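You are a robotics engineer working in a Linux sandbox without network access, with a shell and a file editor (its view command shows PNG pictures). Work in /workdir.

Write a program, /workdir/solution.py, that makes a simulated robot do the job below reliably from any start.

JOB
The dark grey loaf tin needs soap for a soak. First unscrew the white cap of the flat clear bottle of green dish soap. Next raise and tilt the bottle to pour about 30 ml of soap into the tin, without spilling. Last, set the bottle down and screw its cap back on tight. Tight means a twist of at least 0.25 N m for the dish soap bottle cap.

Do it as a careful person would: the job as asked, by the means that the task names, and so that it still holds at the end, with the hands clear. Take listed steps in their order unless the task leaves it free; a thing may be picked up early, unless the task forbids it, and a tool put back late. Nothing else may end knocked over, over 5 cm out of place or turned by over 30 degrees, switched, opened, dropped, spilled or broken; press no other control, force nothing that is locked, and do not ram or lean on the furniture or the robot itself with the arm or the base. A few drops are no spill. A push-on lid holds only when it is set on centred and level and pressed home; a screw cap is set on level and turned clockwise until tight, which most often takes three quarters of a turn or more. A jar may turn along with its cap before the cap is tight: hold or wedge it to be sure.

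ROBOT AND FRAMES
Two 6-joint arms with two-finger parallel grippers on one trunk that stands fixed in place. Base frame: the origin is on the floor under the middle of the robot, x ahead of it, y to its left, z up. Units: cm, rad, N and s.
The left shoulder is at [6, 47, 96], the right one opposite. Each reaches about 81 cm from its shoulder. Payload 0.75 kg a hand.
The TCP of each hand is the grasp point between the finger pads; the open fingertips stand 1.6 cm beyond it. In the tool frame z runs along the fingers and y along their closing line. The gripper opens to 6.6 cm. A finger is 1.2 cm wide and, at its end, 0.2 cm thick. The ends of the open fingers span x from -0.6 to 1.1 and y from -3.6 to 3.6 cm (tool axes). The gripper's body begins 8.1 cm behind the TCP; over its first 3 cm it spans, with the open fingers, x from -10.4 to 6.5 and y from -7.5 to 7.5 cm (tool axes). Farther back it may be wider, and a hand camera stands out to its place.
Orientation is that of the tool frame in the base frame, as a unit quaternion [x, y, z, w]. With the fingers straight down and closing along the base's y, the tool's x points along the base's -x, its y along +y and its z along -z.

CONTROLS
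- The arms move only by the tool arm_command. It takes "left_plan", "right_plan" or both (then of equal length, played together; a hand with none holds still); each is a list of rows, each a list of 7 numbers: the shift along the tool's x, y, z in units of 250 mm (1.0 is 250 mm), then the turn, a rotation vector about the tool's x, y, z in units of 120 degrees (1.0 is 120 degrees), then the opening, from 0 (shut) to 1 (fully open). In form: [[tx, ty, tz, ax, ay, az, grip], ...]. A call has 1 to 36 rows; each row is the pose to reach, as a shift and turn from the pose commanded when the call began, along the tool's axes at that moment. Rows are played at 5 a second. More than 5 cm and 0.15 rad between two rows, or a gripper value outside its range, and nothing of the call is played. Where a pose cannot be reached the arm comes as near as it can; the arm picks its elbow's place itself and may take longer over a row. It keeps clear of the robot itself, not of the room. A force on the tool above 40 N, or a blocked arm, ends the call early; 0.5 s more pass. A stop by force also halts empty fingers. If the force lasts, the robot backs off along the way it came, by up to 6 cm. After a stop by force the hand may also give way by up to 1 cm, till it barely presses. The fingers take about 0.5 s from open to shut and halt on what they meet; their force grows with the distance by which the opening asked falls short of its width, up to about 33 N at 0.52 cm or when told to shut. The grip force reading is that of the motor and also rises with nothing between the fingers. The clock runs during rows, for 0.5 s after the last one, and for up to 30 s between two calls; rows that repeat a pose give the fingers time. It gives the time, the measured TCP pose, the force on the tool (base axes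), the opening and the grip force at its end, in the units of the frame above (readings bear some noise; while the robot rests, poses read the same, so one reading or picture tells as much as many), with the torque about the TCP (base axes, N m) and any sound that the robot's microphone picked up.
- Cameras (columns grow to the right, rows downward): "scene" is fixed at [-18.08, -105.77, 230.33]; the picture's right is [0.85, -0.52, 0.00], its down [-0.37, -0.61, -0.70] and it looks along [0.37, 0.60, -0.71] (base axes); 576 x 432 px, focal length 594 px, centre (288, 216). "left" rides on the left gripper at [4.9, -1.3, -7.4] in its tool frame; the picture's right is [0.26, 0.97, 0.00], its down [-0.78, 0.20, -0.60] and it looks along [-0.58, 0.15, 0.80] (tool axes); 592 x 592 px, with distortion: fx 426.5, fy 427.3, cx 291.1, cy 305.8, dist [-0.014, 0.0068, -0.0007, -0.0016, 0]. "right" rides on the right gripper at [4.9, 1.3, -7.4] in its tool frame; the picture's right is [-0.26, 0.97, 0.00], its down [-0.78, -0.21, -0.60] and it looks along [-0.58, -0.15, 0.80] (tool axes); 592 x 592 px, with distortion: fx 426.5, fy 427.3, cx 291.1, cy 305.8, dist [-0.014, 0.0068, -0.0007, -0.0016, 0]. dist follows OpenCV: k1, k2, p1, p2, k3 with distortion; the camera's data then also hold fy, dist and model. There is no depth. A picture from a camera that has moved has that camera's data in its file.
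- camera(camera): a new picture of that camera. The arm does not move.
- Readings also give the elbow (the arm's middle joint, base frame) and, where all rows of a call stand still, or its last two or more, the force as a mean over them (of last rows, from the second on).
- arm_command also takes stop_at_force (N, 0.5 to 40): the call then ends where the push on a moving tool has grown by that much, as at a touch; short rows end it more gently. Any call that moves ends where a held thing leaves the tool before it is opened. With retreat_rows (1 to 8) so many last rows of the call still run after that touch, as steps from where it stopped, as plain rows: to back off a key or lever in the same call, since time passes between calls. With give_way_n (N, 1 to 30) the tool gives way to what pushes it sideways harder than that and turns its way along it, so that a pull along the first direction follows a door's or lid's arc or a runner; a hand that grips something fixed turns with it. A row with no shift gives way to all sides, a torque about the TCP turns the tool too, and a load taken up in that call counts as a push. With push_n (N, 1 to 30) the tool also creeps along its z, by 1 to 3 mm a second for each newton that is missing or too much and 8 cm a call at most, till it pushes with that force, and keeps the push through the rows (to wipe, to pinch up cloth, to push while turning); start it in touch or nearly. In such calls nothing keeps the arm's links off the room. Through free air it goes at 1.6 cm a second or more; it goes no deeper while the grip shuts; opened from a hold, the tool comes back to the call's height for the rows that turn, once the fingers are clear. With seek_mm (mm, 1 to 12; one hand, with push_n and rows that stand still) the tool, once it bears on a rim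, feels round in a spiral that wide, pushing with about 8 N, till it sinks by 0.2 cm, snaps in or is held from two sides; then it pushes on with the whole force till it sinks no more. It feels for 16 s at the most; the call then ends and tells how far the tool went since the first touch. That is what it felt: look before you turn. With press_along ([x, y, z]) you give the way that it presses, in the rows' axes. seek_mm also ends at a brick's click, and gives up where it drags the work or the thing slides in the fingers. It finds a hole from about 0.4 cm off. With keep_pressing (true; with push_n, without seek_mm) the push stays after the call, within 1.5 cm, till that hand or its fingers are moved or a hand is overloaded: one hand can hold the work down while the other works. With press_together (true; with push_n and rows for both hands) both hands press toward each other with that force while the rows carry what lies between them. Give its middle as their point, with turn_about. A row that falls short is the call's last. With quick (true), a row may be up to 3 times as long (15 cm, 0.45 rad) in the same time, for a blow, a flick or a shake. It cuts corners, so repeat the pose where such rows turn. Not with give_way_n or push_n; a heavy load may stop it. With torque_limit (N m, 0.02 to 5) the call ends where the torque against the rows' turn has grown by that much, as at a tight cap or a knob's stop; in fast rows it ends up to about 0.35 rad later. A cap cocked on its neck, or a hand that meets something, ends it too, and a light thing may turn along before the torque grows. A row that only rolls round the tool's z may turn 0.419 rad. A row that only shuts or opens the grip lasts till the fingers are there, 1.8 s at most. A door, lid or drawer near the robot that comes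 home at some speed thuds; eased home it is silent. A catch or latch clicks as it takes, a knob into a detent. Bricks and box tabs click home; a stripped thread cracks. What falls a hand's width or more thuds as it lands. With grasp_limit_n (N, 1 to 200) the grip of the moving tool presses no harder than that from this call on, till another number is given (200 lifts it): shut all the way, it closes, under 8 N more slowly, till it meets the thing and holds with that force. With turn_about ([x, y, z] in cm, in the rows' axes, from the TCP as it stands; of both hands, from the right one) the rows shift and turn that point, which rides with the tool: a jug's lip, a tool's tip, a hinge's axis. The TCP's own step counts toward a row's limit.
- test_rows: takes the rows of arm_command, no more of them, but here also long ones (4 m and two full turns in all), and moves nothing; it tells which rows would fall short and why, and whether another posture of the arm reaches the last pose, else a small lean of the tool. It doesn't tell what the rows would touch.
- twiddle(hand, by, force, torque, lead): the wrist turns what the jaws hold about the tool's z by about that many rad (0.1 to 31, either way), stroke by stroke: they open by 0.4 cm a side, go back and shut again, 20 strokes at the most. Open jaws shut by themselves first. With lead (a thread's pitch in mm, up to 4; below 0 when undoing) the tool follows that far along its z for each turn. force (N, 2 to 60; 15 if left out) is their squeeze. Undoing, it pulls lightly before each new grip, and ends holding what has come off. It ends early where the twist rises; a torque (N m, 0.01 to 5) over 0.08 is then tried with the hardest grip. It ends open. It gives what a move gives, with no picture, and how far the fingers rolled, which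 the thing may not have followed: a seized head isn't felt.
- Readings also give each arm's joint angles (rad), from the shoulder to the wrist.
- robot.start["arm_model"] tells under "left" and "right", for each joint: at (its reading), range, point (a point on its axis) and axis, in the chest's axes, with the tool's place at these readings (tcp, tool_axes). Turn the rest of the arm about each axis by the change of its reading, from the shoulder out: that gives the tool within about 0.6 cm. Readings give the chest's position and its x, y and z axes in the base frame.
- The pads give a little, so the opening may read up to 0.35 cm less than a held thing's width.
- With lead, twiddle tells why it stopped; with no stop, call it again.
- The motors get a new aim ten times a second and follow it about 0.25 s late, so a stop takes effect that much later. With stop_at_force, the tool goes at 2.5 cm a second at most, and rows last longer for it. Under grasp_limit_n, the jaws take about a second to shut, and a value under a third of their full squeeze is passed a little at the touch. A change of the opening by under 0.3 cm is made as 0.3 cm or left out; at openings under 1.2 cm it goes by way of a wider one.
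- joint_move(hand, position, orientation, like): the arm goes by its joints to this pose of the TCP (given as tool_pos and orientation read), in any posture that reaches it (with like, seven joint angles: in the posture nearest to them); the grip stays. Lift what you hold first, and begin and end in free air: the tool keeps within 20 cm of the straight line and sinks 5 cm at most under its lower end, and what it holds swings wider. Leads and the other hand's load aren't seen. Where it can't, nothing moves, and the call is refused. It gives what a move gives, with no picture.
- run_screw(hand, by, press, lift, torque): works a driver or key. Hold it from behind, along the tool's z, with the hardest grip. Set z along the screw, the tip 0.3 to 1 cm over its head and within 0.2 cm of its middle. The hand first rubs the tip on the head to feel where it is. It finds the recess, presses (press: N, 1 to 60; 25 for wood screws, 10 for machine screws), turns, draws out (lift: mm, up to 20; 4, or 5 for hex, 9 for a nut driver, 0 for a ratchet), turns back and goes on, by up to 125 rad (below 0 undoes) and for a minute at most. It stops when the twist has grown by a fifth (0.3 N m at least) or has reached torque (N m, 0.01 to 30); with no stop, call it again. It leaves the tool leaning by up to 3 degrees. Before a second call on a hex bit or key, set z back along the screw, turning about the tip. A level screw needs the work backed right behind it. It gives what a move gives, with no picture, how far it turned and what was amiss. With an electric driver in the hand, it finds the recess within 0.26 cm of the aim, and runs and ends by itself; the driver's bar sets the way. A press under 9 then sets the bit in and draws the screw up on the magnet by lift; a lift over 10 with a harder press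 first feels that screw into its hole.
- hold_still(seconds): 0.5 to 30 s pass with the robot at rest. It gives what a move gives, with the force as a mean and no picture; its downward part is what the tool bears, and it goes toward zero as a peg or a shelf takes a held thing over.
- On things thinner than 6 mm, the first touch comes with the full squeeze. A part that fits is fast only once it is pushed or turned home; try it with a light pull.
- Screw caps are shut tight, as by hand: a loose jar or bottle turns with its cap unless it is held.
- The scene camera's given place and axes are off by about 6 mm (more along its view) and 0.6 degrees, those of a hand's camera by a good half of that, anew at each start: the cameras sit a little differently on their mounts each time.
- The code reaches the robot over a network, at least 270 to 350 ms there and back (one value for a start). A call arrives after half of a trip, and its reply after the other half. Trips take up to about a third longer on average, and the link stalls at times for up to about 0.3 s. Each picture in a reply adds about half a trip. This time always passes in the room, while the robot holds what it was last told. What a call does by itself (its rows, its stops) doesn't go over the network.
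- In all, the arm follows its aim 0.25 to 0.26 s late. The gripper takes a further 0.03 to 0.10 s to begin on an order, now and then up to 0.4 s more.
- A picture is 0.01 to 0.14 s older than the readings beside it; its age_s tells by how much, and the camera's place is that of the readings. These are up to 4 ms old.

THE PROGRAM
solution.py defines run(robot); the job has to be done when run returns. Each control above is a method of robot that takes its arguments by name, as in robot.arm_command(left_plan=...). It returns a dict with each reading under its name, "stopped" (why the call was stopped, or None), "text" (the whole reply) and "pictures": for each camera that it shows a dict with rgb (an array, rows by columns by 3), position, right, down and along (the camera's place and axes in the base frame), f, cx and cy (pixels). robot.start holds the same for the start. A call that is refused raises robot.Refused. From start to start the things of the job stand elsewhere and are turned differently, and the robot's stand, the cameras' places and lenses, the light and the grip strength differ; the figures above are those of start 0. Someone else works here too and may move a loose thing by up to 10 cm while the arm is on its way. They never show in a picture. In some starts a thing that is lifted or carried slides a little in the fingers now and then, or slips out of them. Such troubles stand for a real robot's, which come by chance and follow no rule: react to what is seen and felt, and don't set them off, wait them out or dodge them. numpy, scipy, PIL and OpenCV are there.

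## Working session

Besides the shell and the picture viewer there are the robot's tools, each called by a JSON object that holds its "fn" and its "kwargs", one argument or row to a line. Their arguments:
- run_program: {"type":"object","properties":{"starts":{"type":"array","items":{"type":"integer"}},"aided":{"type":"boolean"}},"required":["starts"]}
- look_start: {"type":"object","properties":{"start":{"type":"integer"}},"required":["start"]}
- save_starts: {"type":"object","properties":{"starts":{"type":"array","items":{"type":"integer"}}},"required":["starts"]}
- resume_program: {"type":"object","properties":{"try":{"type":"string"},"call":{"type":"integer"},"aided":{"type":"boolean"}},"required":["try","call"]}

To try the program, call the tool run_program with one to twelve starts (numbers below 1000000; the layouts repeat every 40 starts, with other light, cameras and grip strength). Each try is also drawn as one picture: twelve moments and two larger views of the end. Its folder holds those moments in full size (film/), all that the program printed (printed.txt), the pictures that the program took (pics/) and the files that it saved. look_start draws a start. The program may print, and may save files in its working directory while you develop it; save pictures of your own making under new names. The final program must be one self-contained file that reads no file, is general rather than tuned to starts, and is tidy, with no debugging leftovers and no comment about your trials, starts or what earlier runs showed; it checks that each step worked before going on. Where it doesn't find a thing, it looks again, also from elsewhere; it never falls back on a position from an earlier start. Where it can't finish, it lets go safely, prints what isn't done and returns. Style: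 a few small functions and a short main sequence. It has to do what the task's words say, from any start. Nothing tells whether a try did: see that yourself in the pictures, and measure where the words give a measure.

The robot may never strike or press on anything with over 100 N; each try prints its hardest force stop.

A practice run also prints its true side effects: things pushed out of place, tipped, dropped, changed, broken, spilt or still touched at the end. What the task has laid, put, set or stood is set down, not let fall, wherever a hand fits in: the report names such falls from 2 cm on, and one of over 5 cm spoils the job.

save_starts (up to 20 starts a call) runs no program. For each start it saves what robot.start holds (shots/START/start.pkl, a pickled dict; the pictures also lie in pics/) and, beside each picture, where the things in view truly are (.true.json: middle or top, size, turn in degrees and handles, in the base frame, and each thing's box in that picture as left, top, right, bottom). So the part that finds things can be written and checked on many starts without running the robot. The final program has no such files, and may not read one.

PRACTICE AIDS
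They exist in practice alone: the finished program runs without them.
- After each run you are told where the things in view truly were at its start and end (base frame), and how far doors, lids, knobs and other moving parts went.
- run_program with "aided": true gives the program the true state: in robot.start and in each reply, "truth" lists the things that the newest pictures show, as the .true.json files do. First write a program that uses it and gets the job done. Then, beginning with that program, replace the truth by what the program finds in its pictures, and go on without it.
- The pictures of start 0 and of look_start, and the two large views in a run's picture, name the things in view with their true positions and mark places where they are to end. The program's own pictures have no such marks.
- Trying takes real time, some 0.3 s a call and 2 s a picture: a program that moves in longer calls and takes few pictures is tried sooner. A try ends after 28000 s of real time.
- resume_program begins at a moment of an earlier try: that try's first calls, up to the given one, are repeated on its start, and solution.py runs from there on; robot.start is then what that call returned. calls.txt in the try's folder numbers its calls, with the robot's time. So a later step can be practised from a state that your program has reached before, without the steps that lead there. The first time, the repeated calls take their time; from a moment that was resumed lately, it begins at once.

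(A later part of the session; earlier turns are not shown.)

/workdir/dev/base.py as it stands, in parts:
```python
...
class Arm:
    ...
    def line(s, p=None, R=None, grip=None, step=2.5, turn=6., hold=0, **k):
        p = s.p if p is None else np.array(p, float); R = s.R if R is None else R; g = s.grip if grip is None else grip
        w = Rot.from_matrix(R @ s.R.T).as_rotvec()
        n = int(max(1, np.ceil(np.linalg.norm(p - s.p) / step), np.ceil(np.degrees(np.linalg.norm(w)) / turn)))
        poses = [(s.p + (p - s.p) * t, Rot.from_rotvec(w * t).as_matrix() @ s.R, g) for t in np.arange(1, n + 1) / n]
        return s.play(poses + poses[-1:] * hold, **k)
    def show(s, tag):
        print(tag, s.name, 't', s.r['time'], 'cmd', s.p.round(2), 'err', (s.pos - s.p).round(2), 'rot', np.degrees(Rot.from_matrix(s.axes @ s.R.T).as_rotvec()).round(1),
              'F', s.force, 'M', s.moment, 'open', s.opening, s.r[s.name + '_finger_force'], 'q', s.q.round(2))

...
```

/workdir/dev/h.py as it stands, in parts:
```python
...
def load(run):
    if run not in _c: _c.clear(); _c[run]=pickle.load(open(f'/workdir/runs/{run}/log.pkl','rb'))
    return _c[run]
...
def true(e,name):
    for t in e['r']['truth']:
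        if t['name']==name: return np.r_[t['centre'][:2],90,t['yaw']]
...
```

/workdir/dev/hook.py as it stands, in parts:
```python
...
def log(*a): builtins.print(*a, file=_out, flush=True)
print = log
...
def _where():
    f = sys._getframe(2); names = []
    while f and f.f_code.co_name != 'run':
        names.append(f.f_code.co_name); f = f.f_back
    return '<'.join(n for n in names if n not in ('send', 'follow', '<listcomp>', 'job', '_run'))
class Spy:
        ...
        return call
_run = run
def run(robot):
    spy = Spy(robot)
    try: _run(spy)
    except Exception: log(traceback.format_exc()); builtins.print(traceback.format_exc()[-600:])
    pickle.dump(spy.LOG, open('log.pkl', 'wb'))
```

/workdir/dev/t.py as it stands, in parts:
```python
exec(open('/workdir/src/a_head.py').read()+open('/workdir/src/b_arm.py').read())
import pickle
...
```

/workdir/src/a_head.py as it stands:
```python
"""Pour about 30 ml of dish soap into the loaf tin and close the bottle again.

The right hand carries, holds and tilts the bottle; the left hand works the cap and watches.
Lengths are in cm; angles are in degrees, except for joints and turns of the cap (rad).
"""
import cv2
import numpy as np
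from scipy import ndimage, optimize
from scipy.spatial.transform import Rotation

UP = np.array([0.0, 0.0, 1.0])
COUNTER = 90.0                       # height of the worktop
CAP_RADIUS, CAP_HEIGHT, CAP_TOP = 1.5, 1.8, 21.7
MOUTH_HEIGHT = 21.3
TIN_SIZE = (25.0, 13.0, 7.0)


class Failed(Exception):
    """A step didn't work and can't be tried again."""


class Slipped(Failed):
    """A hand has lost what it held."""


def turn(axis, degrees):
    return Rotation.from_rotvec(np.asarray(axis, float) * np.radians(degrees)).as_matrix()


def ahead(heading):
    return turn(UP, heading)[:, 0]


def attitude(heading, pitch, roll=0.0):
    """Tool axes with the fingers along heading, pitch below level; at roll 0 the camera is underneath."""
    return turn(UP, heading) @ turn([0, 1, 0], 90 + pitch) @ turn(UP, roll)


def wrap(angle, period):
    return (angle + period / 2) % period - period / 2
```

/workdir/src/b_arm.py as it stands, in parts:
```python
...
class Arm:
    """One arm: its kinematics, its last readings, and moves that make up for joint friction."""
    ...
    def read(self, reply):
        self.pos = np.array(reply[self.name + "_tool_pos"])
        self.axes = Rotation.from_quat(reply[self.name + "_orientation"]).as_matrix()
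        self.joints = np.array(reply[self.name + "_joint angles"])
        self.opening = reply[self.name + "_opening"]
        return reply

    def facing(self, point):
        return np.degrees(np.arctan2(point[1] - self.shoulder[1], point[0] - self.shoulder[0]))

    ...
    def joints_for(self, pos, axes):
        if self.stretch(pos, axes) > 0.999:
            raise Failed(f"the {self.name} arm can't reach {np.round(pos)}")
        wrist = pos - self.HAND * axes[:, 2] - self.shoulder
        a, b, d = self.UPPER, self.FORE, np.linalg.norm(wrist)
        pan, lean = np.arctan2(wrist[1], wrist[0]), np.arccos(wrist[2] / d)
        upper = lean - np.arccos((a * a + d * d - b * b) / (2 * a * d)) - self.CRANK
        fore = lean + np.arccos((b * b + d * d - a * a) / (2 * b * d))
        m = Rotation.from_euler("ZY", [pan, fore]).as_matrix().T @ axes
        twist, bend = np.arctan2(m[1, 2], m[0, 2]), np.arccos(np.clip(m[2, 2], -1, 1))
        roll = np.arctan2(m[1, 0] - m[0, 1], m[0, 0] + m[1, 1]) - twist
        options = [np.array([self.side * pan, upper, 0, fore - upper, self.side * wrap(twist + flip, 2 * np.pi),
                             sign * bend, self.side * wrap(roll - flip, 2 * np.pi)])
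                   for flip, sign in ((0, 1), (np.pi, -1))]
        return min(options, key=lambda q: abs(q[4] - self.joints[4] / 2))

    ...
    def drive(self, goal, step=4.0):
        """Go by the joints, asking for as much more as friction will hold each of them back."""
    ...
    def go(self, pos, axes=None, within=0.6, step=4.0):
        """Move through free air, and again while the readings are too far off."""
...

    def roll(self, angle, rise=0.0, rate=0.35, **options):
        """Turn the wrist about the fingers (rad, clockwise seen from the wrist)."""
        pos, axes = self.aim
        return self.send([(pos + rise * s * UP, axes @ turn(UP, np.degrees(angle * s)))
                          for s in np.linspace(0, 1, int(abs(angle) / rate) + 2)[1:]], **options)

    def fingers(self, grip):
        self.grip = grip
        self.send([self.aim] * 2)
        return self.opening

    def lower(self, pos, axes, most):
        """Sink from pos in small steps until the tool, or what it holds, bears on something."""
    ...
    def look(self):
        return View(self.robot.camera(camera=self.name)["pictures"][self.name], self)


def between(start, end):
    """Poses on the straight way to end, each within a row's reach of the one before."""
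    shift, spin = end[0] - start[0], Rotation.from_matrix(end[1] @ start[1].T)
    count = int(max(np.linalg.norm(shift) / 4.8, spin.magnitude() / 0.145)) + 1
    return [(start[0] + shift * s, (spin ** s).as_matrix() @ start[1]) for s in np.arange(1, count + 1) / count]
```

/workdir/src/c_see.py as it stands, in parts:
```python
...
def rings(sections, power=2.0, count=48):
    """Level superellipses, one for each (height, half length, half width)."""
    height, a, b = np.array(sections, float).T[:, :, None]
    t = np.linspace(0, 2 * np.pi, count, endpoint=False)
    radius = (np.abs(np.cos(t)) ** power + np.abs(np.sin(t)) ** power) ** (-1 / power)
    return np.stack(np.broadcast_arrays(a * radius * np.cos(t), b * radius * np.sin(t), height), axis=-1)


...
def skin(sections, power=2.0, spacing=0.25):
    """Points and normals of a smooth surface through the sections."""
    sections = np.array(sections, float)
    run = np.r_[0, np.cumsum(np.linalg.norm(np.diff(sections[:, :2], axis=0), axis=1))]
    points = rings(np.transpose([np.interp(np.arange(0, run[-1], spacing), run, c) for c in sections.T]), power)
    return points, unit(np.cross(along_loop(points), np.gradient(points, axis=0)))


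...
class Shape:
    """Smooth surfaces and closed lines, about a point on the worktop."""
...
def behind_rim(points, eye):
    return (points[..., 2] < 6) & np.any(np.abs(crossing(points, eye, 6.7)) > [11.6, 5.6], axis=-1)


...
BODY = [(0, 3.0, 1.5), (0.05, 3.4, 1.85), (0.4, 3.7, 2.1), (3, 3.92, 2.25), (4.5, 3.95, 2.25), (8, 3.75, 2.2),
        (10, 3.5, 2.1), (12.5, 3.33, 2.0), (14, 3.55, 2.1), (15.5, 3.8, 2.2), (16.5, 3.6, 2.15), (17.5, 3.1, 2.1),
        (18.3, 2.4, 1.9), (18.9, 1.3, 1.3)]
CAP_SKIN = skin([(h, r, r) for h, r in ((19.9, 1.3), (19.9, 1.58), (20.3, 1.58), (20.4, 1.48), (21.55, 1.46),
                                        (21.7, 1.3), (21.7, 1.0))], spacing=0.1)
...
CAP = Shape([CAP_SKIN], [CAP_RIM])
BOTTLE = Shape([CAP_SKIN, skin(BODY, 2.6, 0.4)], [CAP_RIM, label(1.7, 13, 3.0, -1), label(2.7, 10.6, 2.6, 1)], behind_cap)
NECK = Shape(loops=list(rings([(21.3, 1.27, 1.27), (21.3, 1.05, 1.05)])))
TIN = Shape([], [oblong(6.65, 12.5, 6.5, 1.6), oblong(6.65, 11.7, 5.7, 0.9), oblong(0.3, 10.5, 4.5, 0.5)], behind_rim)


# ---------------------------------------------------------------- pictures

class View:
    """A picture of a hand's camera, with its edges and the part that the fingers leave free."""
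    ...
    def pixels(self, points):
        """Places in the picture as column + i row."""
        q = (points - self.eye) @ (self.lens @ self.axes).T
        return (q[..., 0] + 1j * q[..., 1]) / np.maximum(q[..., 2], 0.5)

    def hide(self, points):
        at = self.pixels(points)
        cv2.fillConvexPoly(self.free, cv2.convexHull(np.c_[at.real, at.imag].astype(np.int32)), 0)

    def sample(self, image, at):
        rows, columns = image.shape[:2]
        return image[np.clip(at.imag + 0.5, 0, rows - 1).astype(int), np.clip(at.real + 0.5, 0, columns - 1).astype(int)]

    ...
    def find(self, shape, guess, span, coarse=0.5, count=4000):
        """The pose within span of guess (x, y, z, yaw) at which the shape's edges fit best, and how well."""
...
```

```bash
cd /workdir && cat > src/d_job.py <<'E'


# ---------------------------------------------------------------- finding things

def overview(arm, heading, pitch):
    """A picture from high up, and the middle of the worktop that it shows."""
    axes = attitude(heading, pitch, 165)
    arm.go(arm.shoulder + 23 * ahead(heading) + 50.5 * UP + arm.HAND * axes[:, 2], axes, within=4)
    return arm.look(), arm.shoulder + 62 * ahead(heading)


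def search_bottle(view, middle, reach):
    return max((view.find(BOTTLE, [*middle[:2], COUNTER, yaw], [reach, reach, 1.5, 30], 0.3, 2000 + 500 * reach)
                for yaw in range(0, 360, 45)), key=lambda found: found[1])


def find_tin(left):
    """The tin's pose, and the x of the worktop's front edge, where its speckles end."""
    for heading, pitch in ((-35, 38), (-20, 34), (-50, 42)):
        view, middle = overview(left, heading, pitch)
        tin, fit = view.find(TIN, [*middle[:2], COUNTER, 0], [22, 25, 1.5, 100], 0.8, 30000)
        if fit > 0.6:
            x, y = np.mgrid[45:18:-0.25, 0:28:0.125]
            at = view.pixels(view.place(np.dstack([x, y, 0 * x]).reshape(-1, 3), tin[None] * [0, 0, 1, 0, 1, 1]))
            grey = np.log(view.sample(view.rgb, at.reshape(x.shape)).mean(axis=2) + 10)
            grain = np.median(np.abs(ndimage.gaussian_filter1d(grey, 1.5) - ndimage.gaussian_filter1d(grey, 4)), axis=1)
            return tin, x[np.argmax(np.cumsum(grain - 0.45 * np.percentile(grain, 80))), 0]
    raise Failed("the tin is not to be seen")


def close_in(arm, guess, pitch, roll, behind):
    """The bottle's pose as this arm reads it, from a wide and a close look at its top; None if it isn't there."""
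    def look_from(back, above):
        heading = arm.facing(guess)
        arm.go(on_top(guess, above) - back * ahead(heading), attitude(heading, pitch, roll), within=0.8)
        return arm.look()

    for _ in range(3):
        guess, fit = search_bottle(look_from(12, 6), guess, 13)
        if fit < 0.3:
            return None
        bottle, fit = search_bottle(look_from(behind, 2.5), guess, 3)
        if fit > 0.3 and np.linalg.norm(bottle[:2] - guess[:2]) < 2:
            return bottle
    return None


def find_bottle(right, guess=None):
    for heading, pitch in ((36, 32), (50, 36), (22, 32), (62, 45), (36, 24)):
        bottle = None if guess is None else close_in(right, guess, 0, 165, 5.5)
        if bottle is not None:
            return bottle
        guess, _ = search_bottle(*overview(right, heading, pitch), 22)
    raise Failed("the bottle is not to be seen")


def on_top(bottle, above=0.0):
    return bottle[:3] + (CAP_TOP + above) * UP


def plumb(pose):
    """The turn that sets a hand truly level, from the lean that its camera saw."""
    return Rotation.from_rotvec([*pose[4:], 0], degrees=True).as_matrix()


def tin_gap(points, tin):
    beyond = np.abs((points - tin[:3]) @ turn(UP, tin[3]))[..., :2] - np.array(TIN_SIZE[:2]) / 2
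    return np.linalg.norm(np.maximum(beyond, 0), axis=-1) + np.minimum(beyond.max(axis=-1), 0)


def worktop_points(x_from, x_to, y_from, y_to):
    return np.mgrid[x_from:x_to:0.5, y_from:y_to:0.5, COUNTER:COUNTER + 1].reshape(3, -1).T


# ---------------------------------------------------------------- the job

class Job:
    def __init__(self, robot):
        self.robot, self.left, self.right = robot, Arm(robot, "left"), Arm(robot, "right")

    def choose_spot(self):
        """A place for the bottle that both hands reach, clear of the tin and of the worktop's edge."""
        self.tin, edge = find_tin(self.left)

        def room(p):
            hand = p + np.array([[-8, -7.5, 0], [-14, -7.5, 0]]) @ turn(UP, self.right.facing(p)).T
            return min(p[0] - edge - 4.5, tin_gap(p, self.tin) - 6, tin_gap(hand, self.tin).min() - 2,
                       42 - np.linalg.norm((p - self.left.shoulder)[:2]),
                       77 - np.linalg.norm((p - self.right.shoulder)[:2]))
        self.spot = max(worktop_points(edge, 50, 0, 40), key=room)
        self.heading = self.right.facing(self.spot)
        print("spot", self.spot, room(self.spot), "edge", edge)

    def way_round_tin(self, start):
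        """The corner of the shortest way to the spot that keeps the bottle off the tin."""
        corners = worktop_points(self.spot[0] - 2, start[0] + 1, min(start[1], self.spot[1]) - 5, self.spot[1])
        share = np.linspace(0.1, 1, 19)[:, None, None]
        legs = [end + share * (corners - end) for end in (start, self.spot)]
        gap = tin_gap(np.concatenate(legs), self.tin).min(axis=0)
        length = sum(np.linalg.norm((corners - end)[:, :2], axis=1) for end in (start, self.spot))
        return corners[np.argmin(length - 20 * np.minimum(gap, 8))]

    def fetch(self):
        """The right hand takes the bottle by its cap and stands it on the spot."""
        right, guess = self.right, None
        for _ in range(5):
            bottle = find_bottle(right, guess)
            cap, heading = on_top(bottle, -0.7), right.facing(bottle)
            axes = plumb(bottle) @ attitude(heading, 0)
            right.go(cap - 5.5 * ahead(heading) + 3 * UP, axes, 1)
            right.go(cap - 4.5 * ahead(heading), axes, 0.3)
            right.go(cap, axes, 0.3, step=1.5)
            try:
                if 2.4 < right.fingers(0) < 3.3:
                    right.go(cap + 2 * UP, axes, step=1.5)
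                    for place in (self.way_round_tin(bottle[:3]), self.spot):
                        right.glide(np.r_[place[:2], cap[2] + 2], turn(UP, right.facing(place) - heading) @ axes)
                    if right.lower(np.r_[self.spot[:2], cap[2] + 1.5], turn(UP, self.heading - heading) @ axes, 4):
                        return self.back_off()
            except Slipped:
                pass
            guess = np.r_[right.pos[:2], COUNTER]
            self.back_off()
        raise Failed("the bottle couldn't be brought within reach of both hands")

    def back_off(self):
        self.right.fingers(1)
        self.right.go(self.right.pos - 7 * self.right.axes[:, 2], within=1.5, step=2)

    def over_cap(self, guess, last_roll):
        """The bottle's pose for the left hand; two looks half a turn apart cancel the camera's own offset."""
        left = self.left
        first = close_in(left, guess, 90, last_roll - 160, 0)
        if first is None:
            raise Failed("the left hand doesn't see the bottle")
        left.go(on_top(first, 2.5), attitude(left.facing(first), 90, last_roll), 0.8)
        second, fit = left.look().find(BOTTLE, first[:4], [2, 2, 1, 20], 0.25)
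        return (first + second) / 2 if fit > 0.3 else first

    def grip_cap(self, bottle, roll):
        left = self.left
        self.upright = plumb(bottle) @ attitude(left.facing(bottle), 90)
        axes = self.upright @ turn(UP, roll)
        left.go(on_top(bottle, 2.5), axes, 0.4)
        left.go(on_top(bottle, 0.1), axes, 0.15, step=1.5)
        return 2.6 < left.fingers(0) < 3.3

    def square_up(self):
        """The left hand turns the bottle until its narrow side faces the right hand."""
        left, bottle = self.left, self.spot
        self.right.go(self.right.pos - 8 * self.right.axes[:, 2], within=2)
        for _ in range(4):
            bottle = self.over_cap(bottle, 80)
            askew = wrap(self.heading - bottle[3], 180)
            if abs(askew) < 10:
                self.bottle = bottle
                return left.go(on_top(bottle, 7) - 14 * ahead(left.facing(bottle)), within=2)
            if self.grip_cap(bottle, 80):
                left.roll(-np.radians(askew), rate=0.15)
            left.fingers(1)
            left.go(on_top(bottle, 3), within=1)
        raise Failed("the bottle couldn't be turned to suit the right hand")

    def hold_bottle(self):
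        """The right hand closes on the bottle's flat sides."""
        right = self.right
        for _ in range(3):
            bottle = find_bottle(right, self.bottle)
            self.offset = (bottle[:3] - self.bottle[:3]) * [1, 1, 0]
            heading = self.heading + np.clip(wrap(bottle[3] - self.heading, 180), -12, 12)
            self.stand = (bottle[:3] + GRIP_HEIGHT * UP, plumb(bottle) @ attitude(heading, 0))
            self.level = plumb(bottle)
            waist, axes = self.stand
            right.go(on_top(bottle, 2.5) - 8 * ahead(heading), axes, 1)
            right.go(waist - 7 * ahead(heading), axes, 0.4)
            right.go(waist, axes, 0.3, step=1.5)
            if 3.5 < right.fingers(0) < 4.6:
                return
            self.back_off()
        raise Failed("the right hand didn't get hold of the bottle")

    def unscrew(self):
        left = self.left
        bottle = self.over_cap(self.bottle, 160)
        for _ in range(3):
            if self.grip_cap(bottle, 160):
                self.seat = left.pos
                left.roll(-2.8, rise=0.15, rate=0.25)
                left.fingers(0.8)
                left.roll(2.8, rise=-0.15)
                left.fingers(0)
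                left.roll(-5.6, rise=0.3, rate=0.25)
                left.go(self.seat + 3 * UP, step=1)
                if left.fingers(0) > 2.6:
                    return
            left.fingers(1)
        raise Failed("the cap didn't come off")

    def pour_point(self):
        """The point nearest to the tin's middle over which the right hand can bring the bottle's mouth."""
        points = INSIDE @ turn(UP, self.tin[3]).T + self.tin[:3]
        stretch = np.array([self.right.stretch(*self.tipped(p, 100)) for p in points])
        cost = np.linalg.norm(INSIDE * [1, 3, 0], axis=1) + 2000 * np.maximum(stretch - 0.98, 0)
        print("pour point", INSIDE[np.argmin(cost)], stretch[np.argmin(cost)])
        return points[np.argmin(cost)]

    def tipped(self, point, tilt):
        """The right hand's pose with the bottle tilted so far towards a point."""
        heading = self.right.facing(point) - 27
        pos = point + self.offset - (MOUTH_HEIGHT - GRIP_HEIGHT) * ahead(heading + 90)
        pos[2] = COUNTER + np.interp(tilt, [50, 80], [GRIP_HEIGHT + 11, 17.5])
        return pos, self.level @ attitude(heading, 0, -tilt)

    def watch_tin(self):
        """The left hand, cap and all, looks down into the tin past its fingers."""
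        left = self.left
        for _ in range(3):
            for distance in range(37, 20, -2):
                axes = attitude(-58, 66)
                across = axes.T @ ahead(self.tin[3])
                axes = axes @ turn(UP, wrap(np.degrees(np.arctan2(across[1], across[0])) - 75 + 60, 180) - 60)
                pos = self.tin[:3] - axes @ (distance * np.array([-0.19, 0.05, 1]) + [3.5, -0.9, 0])
                if left.stretch(pos, axes) < 0.97:
                    break
            left.go(pos, axes, within=2)
            view = left.look()
            tin, fit = view.find(TIN, self.tin[:4], [12, 12, 1.5, 40], 0.6, 20000)
            moved = np.linalg.norm(tin[:2] - self.tin[:2])
            self.tin = tin
            if fit > 0.5 and moved < 4:
                return
        raise Failed("the tin is not to be seen")

    def floor_colour(self):
        """How green each point of the tin's floor looks; zero where it doesn't show."""
        view = self.left.look()
        at = view.pixels(view.place(FLOOR, self.tin[None])[0])
        red, green, blue = view.sample(cv2.GaussianBlur(view.rgb, (0, 0), 1.5), at).T
        shown = view.sample(view.free, at) & ~behind_rim(FLOOR, turn(UP, -self.tin[3]) @ (view.eye - self.tin[:3]))
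        return np.where(shown, (2 * green - red - blue) / (red + green + blue + 30), np.nan)

    def pour(self):
        left, right = self.left, self.right
        left.go(left.pos - 8 * ahead(left.facing(left.pos)) + 4 * UP, self.upright, within=2)
        self.watch_tin()
        point = self.pour_point()
        right.go(self.stand[0] + 2 * UP, self.stand[1], step=1.5)
        right.go(self.stand[0] + 11 * UP, self.stand[1], step=2)
        right.glide(*self.tipped(point, 0))
        right.go(*self.tipped(point, 50), within=1)
        tilt = 76
        right.go(*self.tipped(point, tilt), within=0.5, step=2)
        dry, soap = self.floor_colour(), 0
        while soap < SOAP - 2 and tilt < 125:
            step = np.clip((SOAP - soap) / 9, 0.5, 2.5)
            tilt += step
            right.roll(-np.radians(step), rate=0.02)
            self.robot.hold_still(seconds=2.5)
            soap = puddle(self.floor_colour() - dry)
            print("tilt", tilt, "soap", soap)
        right.roll(np.radians(tilt - 76), rate=0.1)
        self.robot.hold_still(seconds=2)
        print("poured", puddle(self.floor_colour() - dry))
        right.go(*self.tipped(point, 50), within=1.5)
        right.go(*self.tipped(point, 0), within=1.5)

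    def set_down(self):
        right, (waist, axes) = self.right, self.stand
        right.glide(waist + 11 * UP, axes)
        right.go(waist + 3 * UP, axes, 0.4, step=2)
        if not right.lower(waist + 3 * UP, axes, 5):
            raise Failed("the bottle found no footing")
        right.fingers(1)
        right.go(waist, axes, 0.3)
        right.fingers(0)

    def screw_on(self):
        left = self.left
        axes = self.upright @ turn(UP, -160)
        out = ahead(left.facing(self.seat))
        left.go(self.seat + 7 * UP - 8 * out, axes, within=2)
        left.go(self.seat + 3 * UP - 3 * out, axes, 0.5)
        view = left.look()
        cap, fit = view.find(CAP, [*(left.pos - (CAP_TOP + 0.1) * UP), 0], [1, 1, 1, 0], 0.1)
        view.hide(view.place(CAP_SKIN[0].reshape(-1, 3), cap[None])[0])
        neck, fit = view.find(OPEN, [*self.seat[:2], COUNTER, self.heading], [2, 2, 1, 15], 0.2)
        goal = left.pos + neck[:3] - cap[:3]
        print("goal", goal, "seat", self.seat)
        left.go(goal + 3 * UP, axes, 0.3)
        left.go(goal + 1.8 * UP, axes, 0.12, step=1)
        left.lower(goal + 1.8 * UP, axes, 3)
        turned = 0
        for _ in range(3):
            before = left.joints[6]
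            stopped = left.roll(before + 2.8, rise=-0.3, rate=0.15, torque_limit=0.35)
            turned += before - left.joints[6]
            print("turned", turned, stopped)
            left.fingers(0.8)
            if stopped:
                break
            left.roll(-2.8)
            left.fingers(0)

    def let_go(self):
        left = self.left
        left.fingers(1)
        left.go(left.pos + 3.5 * UP, within=1)
        left.go(left.pos + 4 * UP - 12 * ahead(left.facing(left.pos)), within=2)
        self.back_off()
        self.right.go(self.right.pos - 8 * self.right.axes[:, 2] + 4 * UP, within=2)


def puddle(greener):
    """The soap in ml, from the round puddle that fits the part of the floor that has turned green."""
    shown = np.isfinite(greener)
    points, vote = FLOOR[shown, :2], np.where(greener[shown] > 0.04, 1.0, -0.6)
    best = (8, 0, (0, 0))
    for centre in np.mgrid[-9:9:0.4, -4:4.1:0.4].reshape(2, -1).T if (vote > 0).sum() > 8 else ():
        distance = np.linalg.norm(points - centre, axis=1)
        order = np.argsort(distance)
        score = np.cumsum(vote[order])
        best = max(best, (score.max(), distance[order[score.argmax()]], tuple(centre)))
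    print("disc", best)
    return FILM * 0.04 * np.sum(np.linalg.norm(FLOOR[:, :2] - best[2], axis=1) < best[1])


def run(robot):
    job = Job(robot)
    job.choose_spot()
    job.fetch()
    job.square_up()
    job.hold_bottle()
    job.unscrew()
    job.pour()
    job.set_down()
    job.screw_on()
    job.let_go()
E
python - <<'E'
import re
p='/workdir/src/a_head.py'; s=open(p).read()
s=s.replace("MOUTH_HEIGHT = 21.3\n","MOUTH_HEIGHT, GRIP_HEIGHT = 21.3, 10.0\nSOAP = 30.0                          # ml\nFILM = 0.3                           # depth of a puddle of soap\n")
open(p,'w').write(s.rstrip()+'\n')
p='/workdir/src/c_see.py'; s=open(p).read()
s=s.replace("NECK = Shape(loops=list(rings([(21.3, 1.27, 1.27), (21.3, 1.05, 1.05)])))","OPEN = Shape([skin(BODY, 2.6, 0.4)], list(rings([(21.3, 1.27, 1.27), (21.3, 1.05, 1.05)])))")
s=s.replace("behind_rim)\n\n\n# ---","behind_rim)\nFLOOR = np.mgrid[-10.4:10.5:0.2, -4.4:4.5:0.2, 0.4:1].reshape(3, -1).T\nINSIDE = np.mgrid[-8:8.1:0.5, -2:2.1:0.5, 0:1].reshape(3, -1).T       # where the soap may land\n\n\n# ---")
open(p,'w').write(s)
p='/workdir/src/b_arm.py'; s=open(p).read()
s=s.replace('''    def roll(self,''','''    def glide(self, pos, axes):
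        """Carry something along the straight line."""
        for pose in between((self.pos, self.axes), (pos, axes))[1:-1:2]:
            self.drive(self.joints_for(*pose), step=2.5)
        self.go(pos, axes, step=2.5)

    def roll(self,''')
open(p,'w').write(s)
p='/workdir/dev/hook.py'; s=open(p).read()
s=s.replace("('send', 'follow', '<listcomp>', 'job', '_run')","('send', 'drive', '<listcomp>', '<genexpr>', 'job', '_run', 'look', 'look_from', '_find', '_search')")
s=s.replace("_run = run\n",'''_SPY = [None]; _quiet = [0]
def _report(shape, pose, fit, guess, span):
    spy = _SPY[0]; nm = {id(BOTTLE): 'BOTTLE', id(TIN): 'TIN', id(CAP): 'CAP', id(OPEN): 'OPEN'}.get(id(shape), '?')
    t = spy.T.get({'TIN': 'loaf tin', 'CAP': 'dish soap bottle cap'}.get(nm, 'dish soap bottle')); e = ''
    if t:
        c = np.array(t['centre'], float)
        if nm in ('BOTTLE', 'OPEN') and 'dish soap bottle cap' in spy.T and nm == 'BOTTLE': c = np.array(spy.T['dish soap bottle cap']['centre'], float)
        d = pose[:3] - c + [0, 0, {'TIN': 3.5, 'OPEN': 10.7}.get(nm, 20.8)]; e = f"err{d} yaw{wrap(pose[3] - t['yaw'], 180):.0f}" + (' MISS' if np.linalg.norm(d) > 4 else '')
    spy.LOG[-1].setdefault('fits', []).append((nm, pose, fit, np.array(guess, float), span))
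    log(f'   FIT {nm} {fit:.2f} {pose} {e}')
_find0 = View.find
def _find(self, shape, guess, span, *a, **k):
    pose, fit = _find0(self, shape, guess, span, *a, **k)
    if not _quiet[0]: _report(shape, pose, fit, guess, span)
    return pose, fit
View.find = _find
_search0 = search_bottle
def _search(view, middle, reach):
    _quiet[0] = 1
    try: pose, fit = _search0(view, middle, reach)
    finally: _quiet[0] = 0
    _report(BOTTLE, pose, fit, middle, reach); return pose, fit
search_bottle = _search
_run = run
''').replace("spy = Spy(robot)\n","spy = _SPY[0] = Spy(robot)\n")
open(p,'w').write(s)
E
cat > build.sh <<'E'
cd /workdir; cat src/a_head.py src/b_arm.py src/c_see.py src/d_job.py $@ > solution.py; python -m py_compile solution.py
E
sh build.sh dev/hook.py
cat > /tmp/a.py <<'E'
exec(open('/workdir/dev/h.py').read()); exec(open('/workdir/src/d_job.py').read())
import json
st=pickle.load(open('/workdir/shots/0/start.pkl','rb'))
for s in range(40):
    T={t['name']:t for f in glob.glob(f'/workdir/shots/{s}/pics/*.true.json') for t in json.load(open(f))['things']}
    j=Job(types.SimpleNamespace(start=st)); t=T['loaf tin']; tin=np.r_[t['centre'][:2],90,t['yaw'],0,0]; b=np.r_[T['dish soap bottle']['centre'][:2],90]
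    edge=T['porridge bowl']['centre'][0]-35.5 if 'porridge bowl' in T else {16:35,17:35,38:25}[s]
    find_tin=lambda l:(tin,edge); o=[]; print=lambda *a:o.extend(a)
    j.choose_spot(); c=j.way_round_tin(b); j.offset=np.zeros(3); j.level=np.eye(3); p=j.pour_point()
    try: q=[j.right.joints_for(*j.tipped(p,t))[[1,4,5,6]] for t in (0,115)]
    except Failed as e: q=e
    del print; print(s,o[1],round(o[2],1),'corner',c[:2],o[6][:2],round(o[7],3),q[-1] if isinstance(q,list) else q)
E
python /tmp/a.py
```

```text
0 [36.5 21.5 90. ] 2.0 corner [38.5  8.6] [-5.5 -0.5] 0.976 [ 0.96  1.52 -0.45  2.76]
1 [33.5 20.5 90. ] 3.8 corner [42.  -5.3] [0. 0.] 0.915 [ 0.76  1.17 -0.5  -3.12]
2 [33.5 20.5 90. ] 3.8 corner [38.5 -0.9] [0. 0.] 0.942 [ 0.83  1.29 -0.47  3.02]
3 [36.5 21.5 90. ] 2.0 corner [37.   9.6] [-4.  -0.5] 0.979 [ 0.98  1.55 -0.45  2.73]
4 [33.5 20.5 90. ] 3.8 corner [ 42. -12.] [0. 0.] 0.84 [ 0.58  0.95 -0.56 -2.88]
5 [31.5 16.5 90. ] 2.0 corner [33.5  4.6] [0. 0.] 0.943 [ 0.83  1.29 -0.47  3.02]
6 [33.5 20.5 90. ] 3.8 corner [38. -8.] [0. 0.] 0.893 [ 0.7   1.09 -0.52 -3.04]
7 [33. 20. 90.] 3.5 corner [41. -3.] [0. 0.] 0.929 [ 0.79  1.22 -0.48  3.1 ]
8 [33.5 20.5 90. ] 3.8 corner [40.5 -0.6] [0. 0.] 0.944 [ 0.84  1.3  -0.47  3.01]
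9 [33.5 20.5 90. ] 3.8 corner [38.  10.7] [ 6.5 -1. ] 0.979 [ 0.98  1.55 -0.45  2.73]
10 [33.5 20.5 90. ] 3.8 corner [37.5  6.1] [0.5 0. ] 0.979 [ 0.98  1.55 -0.45  2.73]
11 [33.5 20.5 90. ] 3.8 corner [36.  12.8] [3.5 1.5] 0.979 [ 0.97  1.54 -0.45  2.74]
12 [32. 23. 90.] 2.2 corner [31.  13.5] [3.  0.5] 0.98 [ 0.98  1.56 -0.45  2.72]
13 [33.5 20.5 90. ] 3.8 corner [39.   4.1] [0. 0.] 0.97 [ 0.94  1.47 -0.46  2.82]
14 [33. 20. 90.] 3.5 corner [41.  -7.3] [0. 0.] 0.874 [ 0.65  1.03 -0.53 -2.97]
15 [32.  17.5 90. ] 2.5 corner [33.5  4. ] [0. 0.] 0.927 [ 0.79  1.22 -0.49  3.1 ]
16 [39.5 22.  90. ] 0.0 corner [45.5 -1.3] [-2.5  0.5] 0.978 [ 0.97  1.54 -0.45  2.74]
17 [39.5 22.  90. ] 0.0 corner [43.5 15.1] [-8. -2.] 1.055 the right arm can't reach [ 64.  10. 111.]
18 [31.5 21.5 90. ] 2.0 corner [29.5  7.3] [0. 0.] 0.909 [ 0.74  1.14 -0.5  -3.1 ]
19 [36. 20. 90.] 1.4 corner [34.   9.4] [4.  0.5] 0.975 [ 0.96  1.51 -0.45  2.77]
20 [33. 20. 90.] 3.5 corner [35.5 11. ] [5.5 0.5] 0.979 [ 0.98  1.54 -0.45  2.73]
21 [33.5 20.5 90. ] 3.8 corner [39.   7.1] [-5.  0.] 0.979 [ 0.97  1.54 -0.45  2.74]
22 [33.5 20.5 90. ] 3.8 corner [41.5 -3.8] [0. 0.] 0.937 [ 0.82  1.26 -0.48  3.05]
23 [33.5 20.5 90. ] 3.8 corner [38.5 -6.5] [0. 0.] 0.877 [ 0.66  1.04 -0.53 -2.98]
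24 [30.5 14.5 90. ] 1.0 corner [28.5  2.9] [0. 0.] 0.872 [ 0.65  1.03 -0.54 -2.96]
25 [33.5 20.5 90. ] 3.8 corner [40.   3.2] [-2.  0.] 0.977 [ 0.97  1.53 -0.45  2.75]
26 [33.5 20.5 90. ] 3.8 corner [36.5  3.9] [0.5 0. ] 0.974 [ 0.95  1.5  -0.46  2.78]
27 [33.5 20.5 90. ] 3.8 corner [44.5  0.4] [0.5 0. ] 0.977 [ 0.97  1.53 -0.45  2.75]
28 [32.5 18.  90. ] 2.7 corner [32.5  6.5] [0. 0.] 0.926 [ 0.79  1.21 -0.49  3.11]
29 [33.5 20.5 90. ] 3.8 corner [ 43.  -13.2] [0. 0.] 0.847 [ 0.59  0.97 -0.56 -2.89]
30 [32.  17.5 90. ] 2.5 corner [34.5 13.1] [7.5 2. ] 0.979 [ 0.98  1.55 -0.45  2.73]
31 [32. 23. 90.] 2.3 corner [30.   6.8] [0. 0.] 0.837 [ 0.57  0.95 -0.57 -2.87]
32 [32.5 18.5 90. ] 3.0 corner [35.5 11. ] [-6.5 -0.5] 0.98 [ 0.98  1.55 -0.45  2.72]
33 [33.5 20.5 90. ] 3.8 corner [42.  1.] [-2.  0.] 0.974 [ 0.95  1.5  -0.46  2.78]
34 [32.5 18.  90. ] 2.7 corner [36.5  8.7] [5.5 0.5] 0.979 [ 0.98  1.55 -0.45  2.73]
35 [33.5 20.5 90. ] 3.8 corner [43.5 -0.4] [-1.  0.] 0.978 [ 0.97  1.54 -0.45  2.74]
36 [33.5 20.5 90. ] 3.8 corner [37.5  5.8] [-1.5  0. ] 0.976 [ 0.96  1.52 -0.45  2.76]
37 [31.5 16.  90. ] 1.7 corner [31. 11.] [5.5 1. ] 0.98 [ 0.98  1.55 -0.45  2.72]
38 [33. 21. 90.] 3.5 corner [34.5 -1.1] [-4.  0.] 0.978 [ 0.97  1.53 -0.45  2.75]
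39 [33.5 20.5 90. ] 3.8 corner [ 38.5 -25.4] [0. 0.] 0.726 [ 0.36  0.78 -0.66 -2.67]
```

```bash
cd /workdir && python - <<'E'
p='/workdir/src/b_arm.py'; s=open(p).read()
s=s.replace("key=lambda q: abs(q[4] - self.joints[4] / 2))","key=lambda q: abs(q[4] - self.joints[4]) + 1.5 * (q[5] * self.joints[5] < 0))")
open(p,'w').write(s)
p='/workdir/src/d_job.py'; s=open(p).read()
s=s.replace('''        right.go(self.stand[0] + 11 * UP, self.stand[1], step=2)
        right.glide(*self.tipped(point, 0))
''','''        right.go(self.stand[0] + 8 * UP, self.stand[1], within=1.5, step=2)
        self.hold_high()
        right.go(*self.tipped(point, 0), within=1, step=2.5)
''').replace('''        right.glide(waist + 11 * UP, axes)
''','''        self.hold_high()
        right.go(waist + 8 * UP, axes, 1, step=2.5)
''').replace('''    def pour(self):''','''    def hold_high(self):
        """A pose in which the right wrist bends down, the way that leaves it room to roll."""
        self.right.go(self.right.shoulder + 66 * ahead(self.heading) + 22 * UP, attitude(self.heading, 15), 2, step=2.5)

    def pour(self):''')
open(p,'w').write(s)
E
sh build.sh dev/hook.py
```

```text
(no output)
```

{"fn": "run_program", "kwargs": {
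  "starts": [1,3,24],
  "aided": true
}}

```text
start 1: the program ran to its end; ended at 414 s after 169 calls; force stops 0; side effects: none; picture: runs/013_start1/film.png
truly, at the start (base frame, cm): dish soap bottle middle [48.3, -7.8, 100.7], turned 42.0 degrees; loaf tin middle [53.1, 14.1, 93.5], turned -82.0 degrees; porridge bowl middle [60.5, 43.5, 93.4], turned -90.0 degrees; dish brush middle [32.0, 80.0, 92.0], turned -90.0 degrees; used fork middle [60.0, 56.0, 91.1], turned -6.0 degrees; dish soap bottle cap middle [48.3, -7.8, 110.8], turned 42.0 degrees; greasy spoon middle [60.0, 61.0, 90.9], turned 3.0 degrees; mug of coffee middle [59.0, 71.5, 94.7], turned -120.0 degrees
truly, at the end (base frame, cm): dish soap bottle middle [34.8, 21.2, 100.7], turned 66.0 degrees; loaf tin middle [53.1, 14.1, 93.5], turned -81.0 degrees; dish soap bottle cap middle [34.8, 21.2, 110.9], turned 57.0 degrees; top drawer middle [47.5, 18.4, 77.4], slid to 0.0 (shut 0.0, open 42.0); used mug middle [71.0, 6.5, 94.7], turned -140.0 degrees
truly, parts that move: top drawer slides from 0 (shut) to 420 (open) mm: 0 at the start, 0 to 0 on the way, 0 at the end; second drawer slides from 0 (shut) to 420 (open) mm: 0 at the start, 0 to 0 on the way, 0 at the end; spray bottle trigger turns from 0 (shut) to 20 (open) degrees: -0 at the start, -0 to -0 on the way, -0 at the end

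start 3: the program ran to its end; ended at 450 s after 176 calls; force stops 0; side effects: none; picture: runs/013_start3/film.png
truly, at the start (base frame, cm): dish soap bottle middle [67.7, -16.9, 100.7], turned 115.0 degrees; loaf tin middle [58.3, 18.2, 93.5], turned -7.0 degrees; dish brush middle [37.0, 75.0, 92.0], turned -90.0 degrees; porridge bowl middle [65.5, 38.5, 93.4], turned -90.0 degrees
truly, at the end (base frame, cm): dish soap bottle middle [37.2, 21.5, 100.7], turned 62.0 degrees; loaf tin middle [58.3, 18.2, 93.5], turned -8.0 degrees; dish soap bottle cap middle [43.4, 35.3, 90.9], turned -3.0 degrees; top drawer middle [52.5, 13.4, 77.4], slid to 0.0 (shut 0.0, open 42.0)
truly, parts that move: tap spout turns from 0 (shut) to -70 (open) degrees: 0 at the start, 0 to 0 on the way, 0 at the end; tap lever turns from 0 (shut) to 26 (open) degrees: 0 at the start, 0 to 0 on the way, 0 at the end; tap temperature collar turns from 0 (shut) to 88 (open) degrees: -0 at the start, -0 to -0 on the way, -0 at the end; top drawer slides from 0 (shut) to 420 (open) mm: 0 at the start, 0 to 0 on the way, 0 at the end; second drawer slides from 0 (shut) to 420 (open) mm: 0 at the start, 0 to 0 on the way, 0 at the end; kettle switch turns from 0 (shut) to 14 (open) degrees: 0 at the start, 0 to 0 on the way, 0 at the end; kettle lid turns from 0 (shut) to 82 (open) degrees: -0 at the start, -0 to -0 on the way, -0 at the end; spray bottle trigger turns from 0 (shut) to 20 (open) degrees: -0 at the start, -0 to -0 on the way, -0 at the end

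start 24: the program ran to its end; ended at 436 s after 171 calls; force stops 0; side effects: none; picture: runs/013_start24/film.png
truly, at the start (base frame, cm): dish soap bottle middle [57.6, -14.1, 100.7], turned 131.0 degrees; loaf tin middle [50.2, 12.9, 93.5], turned 2.0 degrees; dish brush middle [32.0, 70.0, 92.0], turned -90.0 degrees; mug of coffee middle [59.0, 61.5, 94.7], turned -120.0 degrees; porridge bowl middle [60.5, 33.5, 93.4], turned -90.0 degrees; used fork middle [60.0, 46.0, 91.1], turned -6.0 degrees; greasy spoon middle [60.0, 51.0, 90.9], turned 3.0 degrees; dish soap bottle cap middle [57.6, -14.1, 110.8], turned 131.0 degrees
truly, at the end (base frame, cm): dish soap bottle middle [31.1, 16.4, 100.7], turned -112.0 degrees; loaf tin middle [50.2, 12.9, 93.5], turned 2.0 degrees; dish soap bottle cap middle [31.1, 16.4, 110.8], turned 28.0 degrees; top drawer middle [47.5, 8.4, 77.4], slid to 0.0 (shut 0.0, open 42.0)
truly, parts that move: top drawer slides from 0 (shut) to 420 (open) mm: 0 at the start, 0 to 0 on the way, 0 at the end; tap lever turns from 0 (shut) to 26 (open) degrees: 0 at the start, 0 to 0 on the way, 0 at the end; spray bottle trigger turns from 0 (shut) to 20 (open) degrees: -0 at the start, -0 to -0 on the way, -0 at the end; second drawer slides from 0 (shut) to 420 (open) mm: 0 at the start, 0 to 0 on the way, 0 at the end
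```

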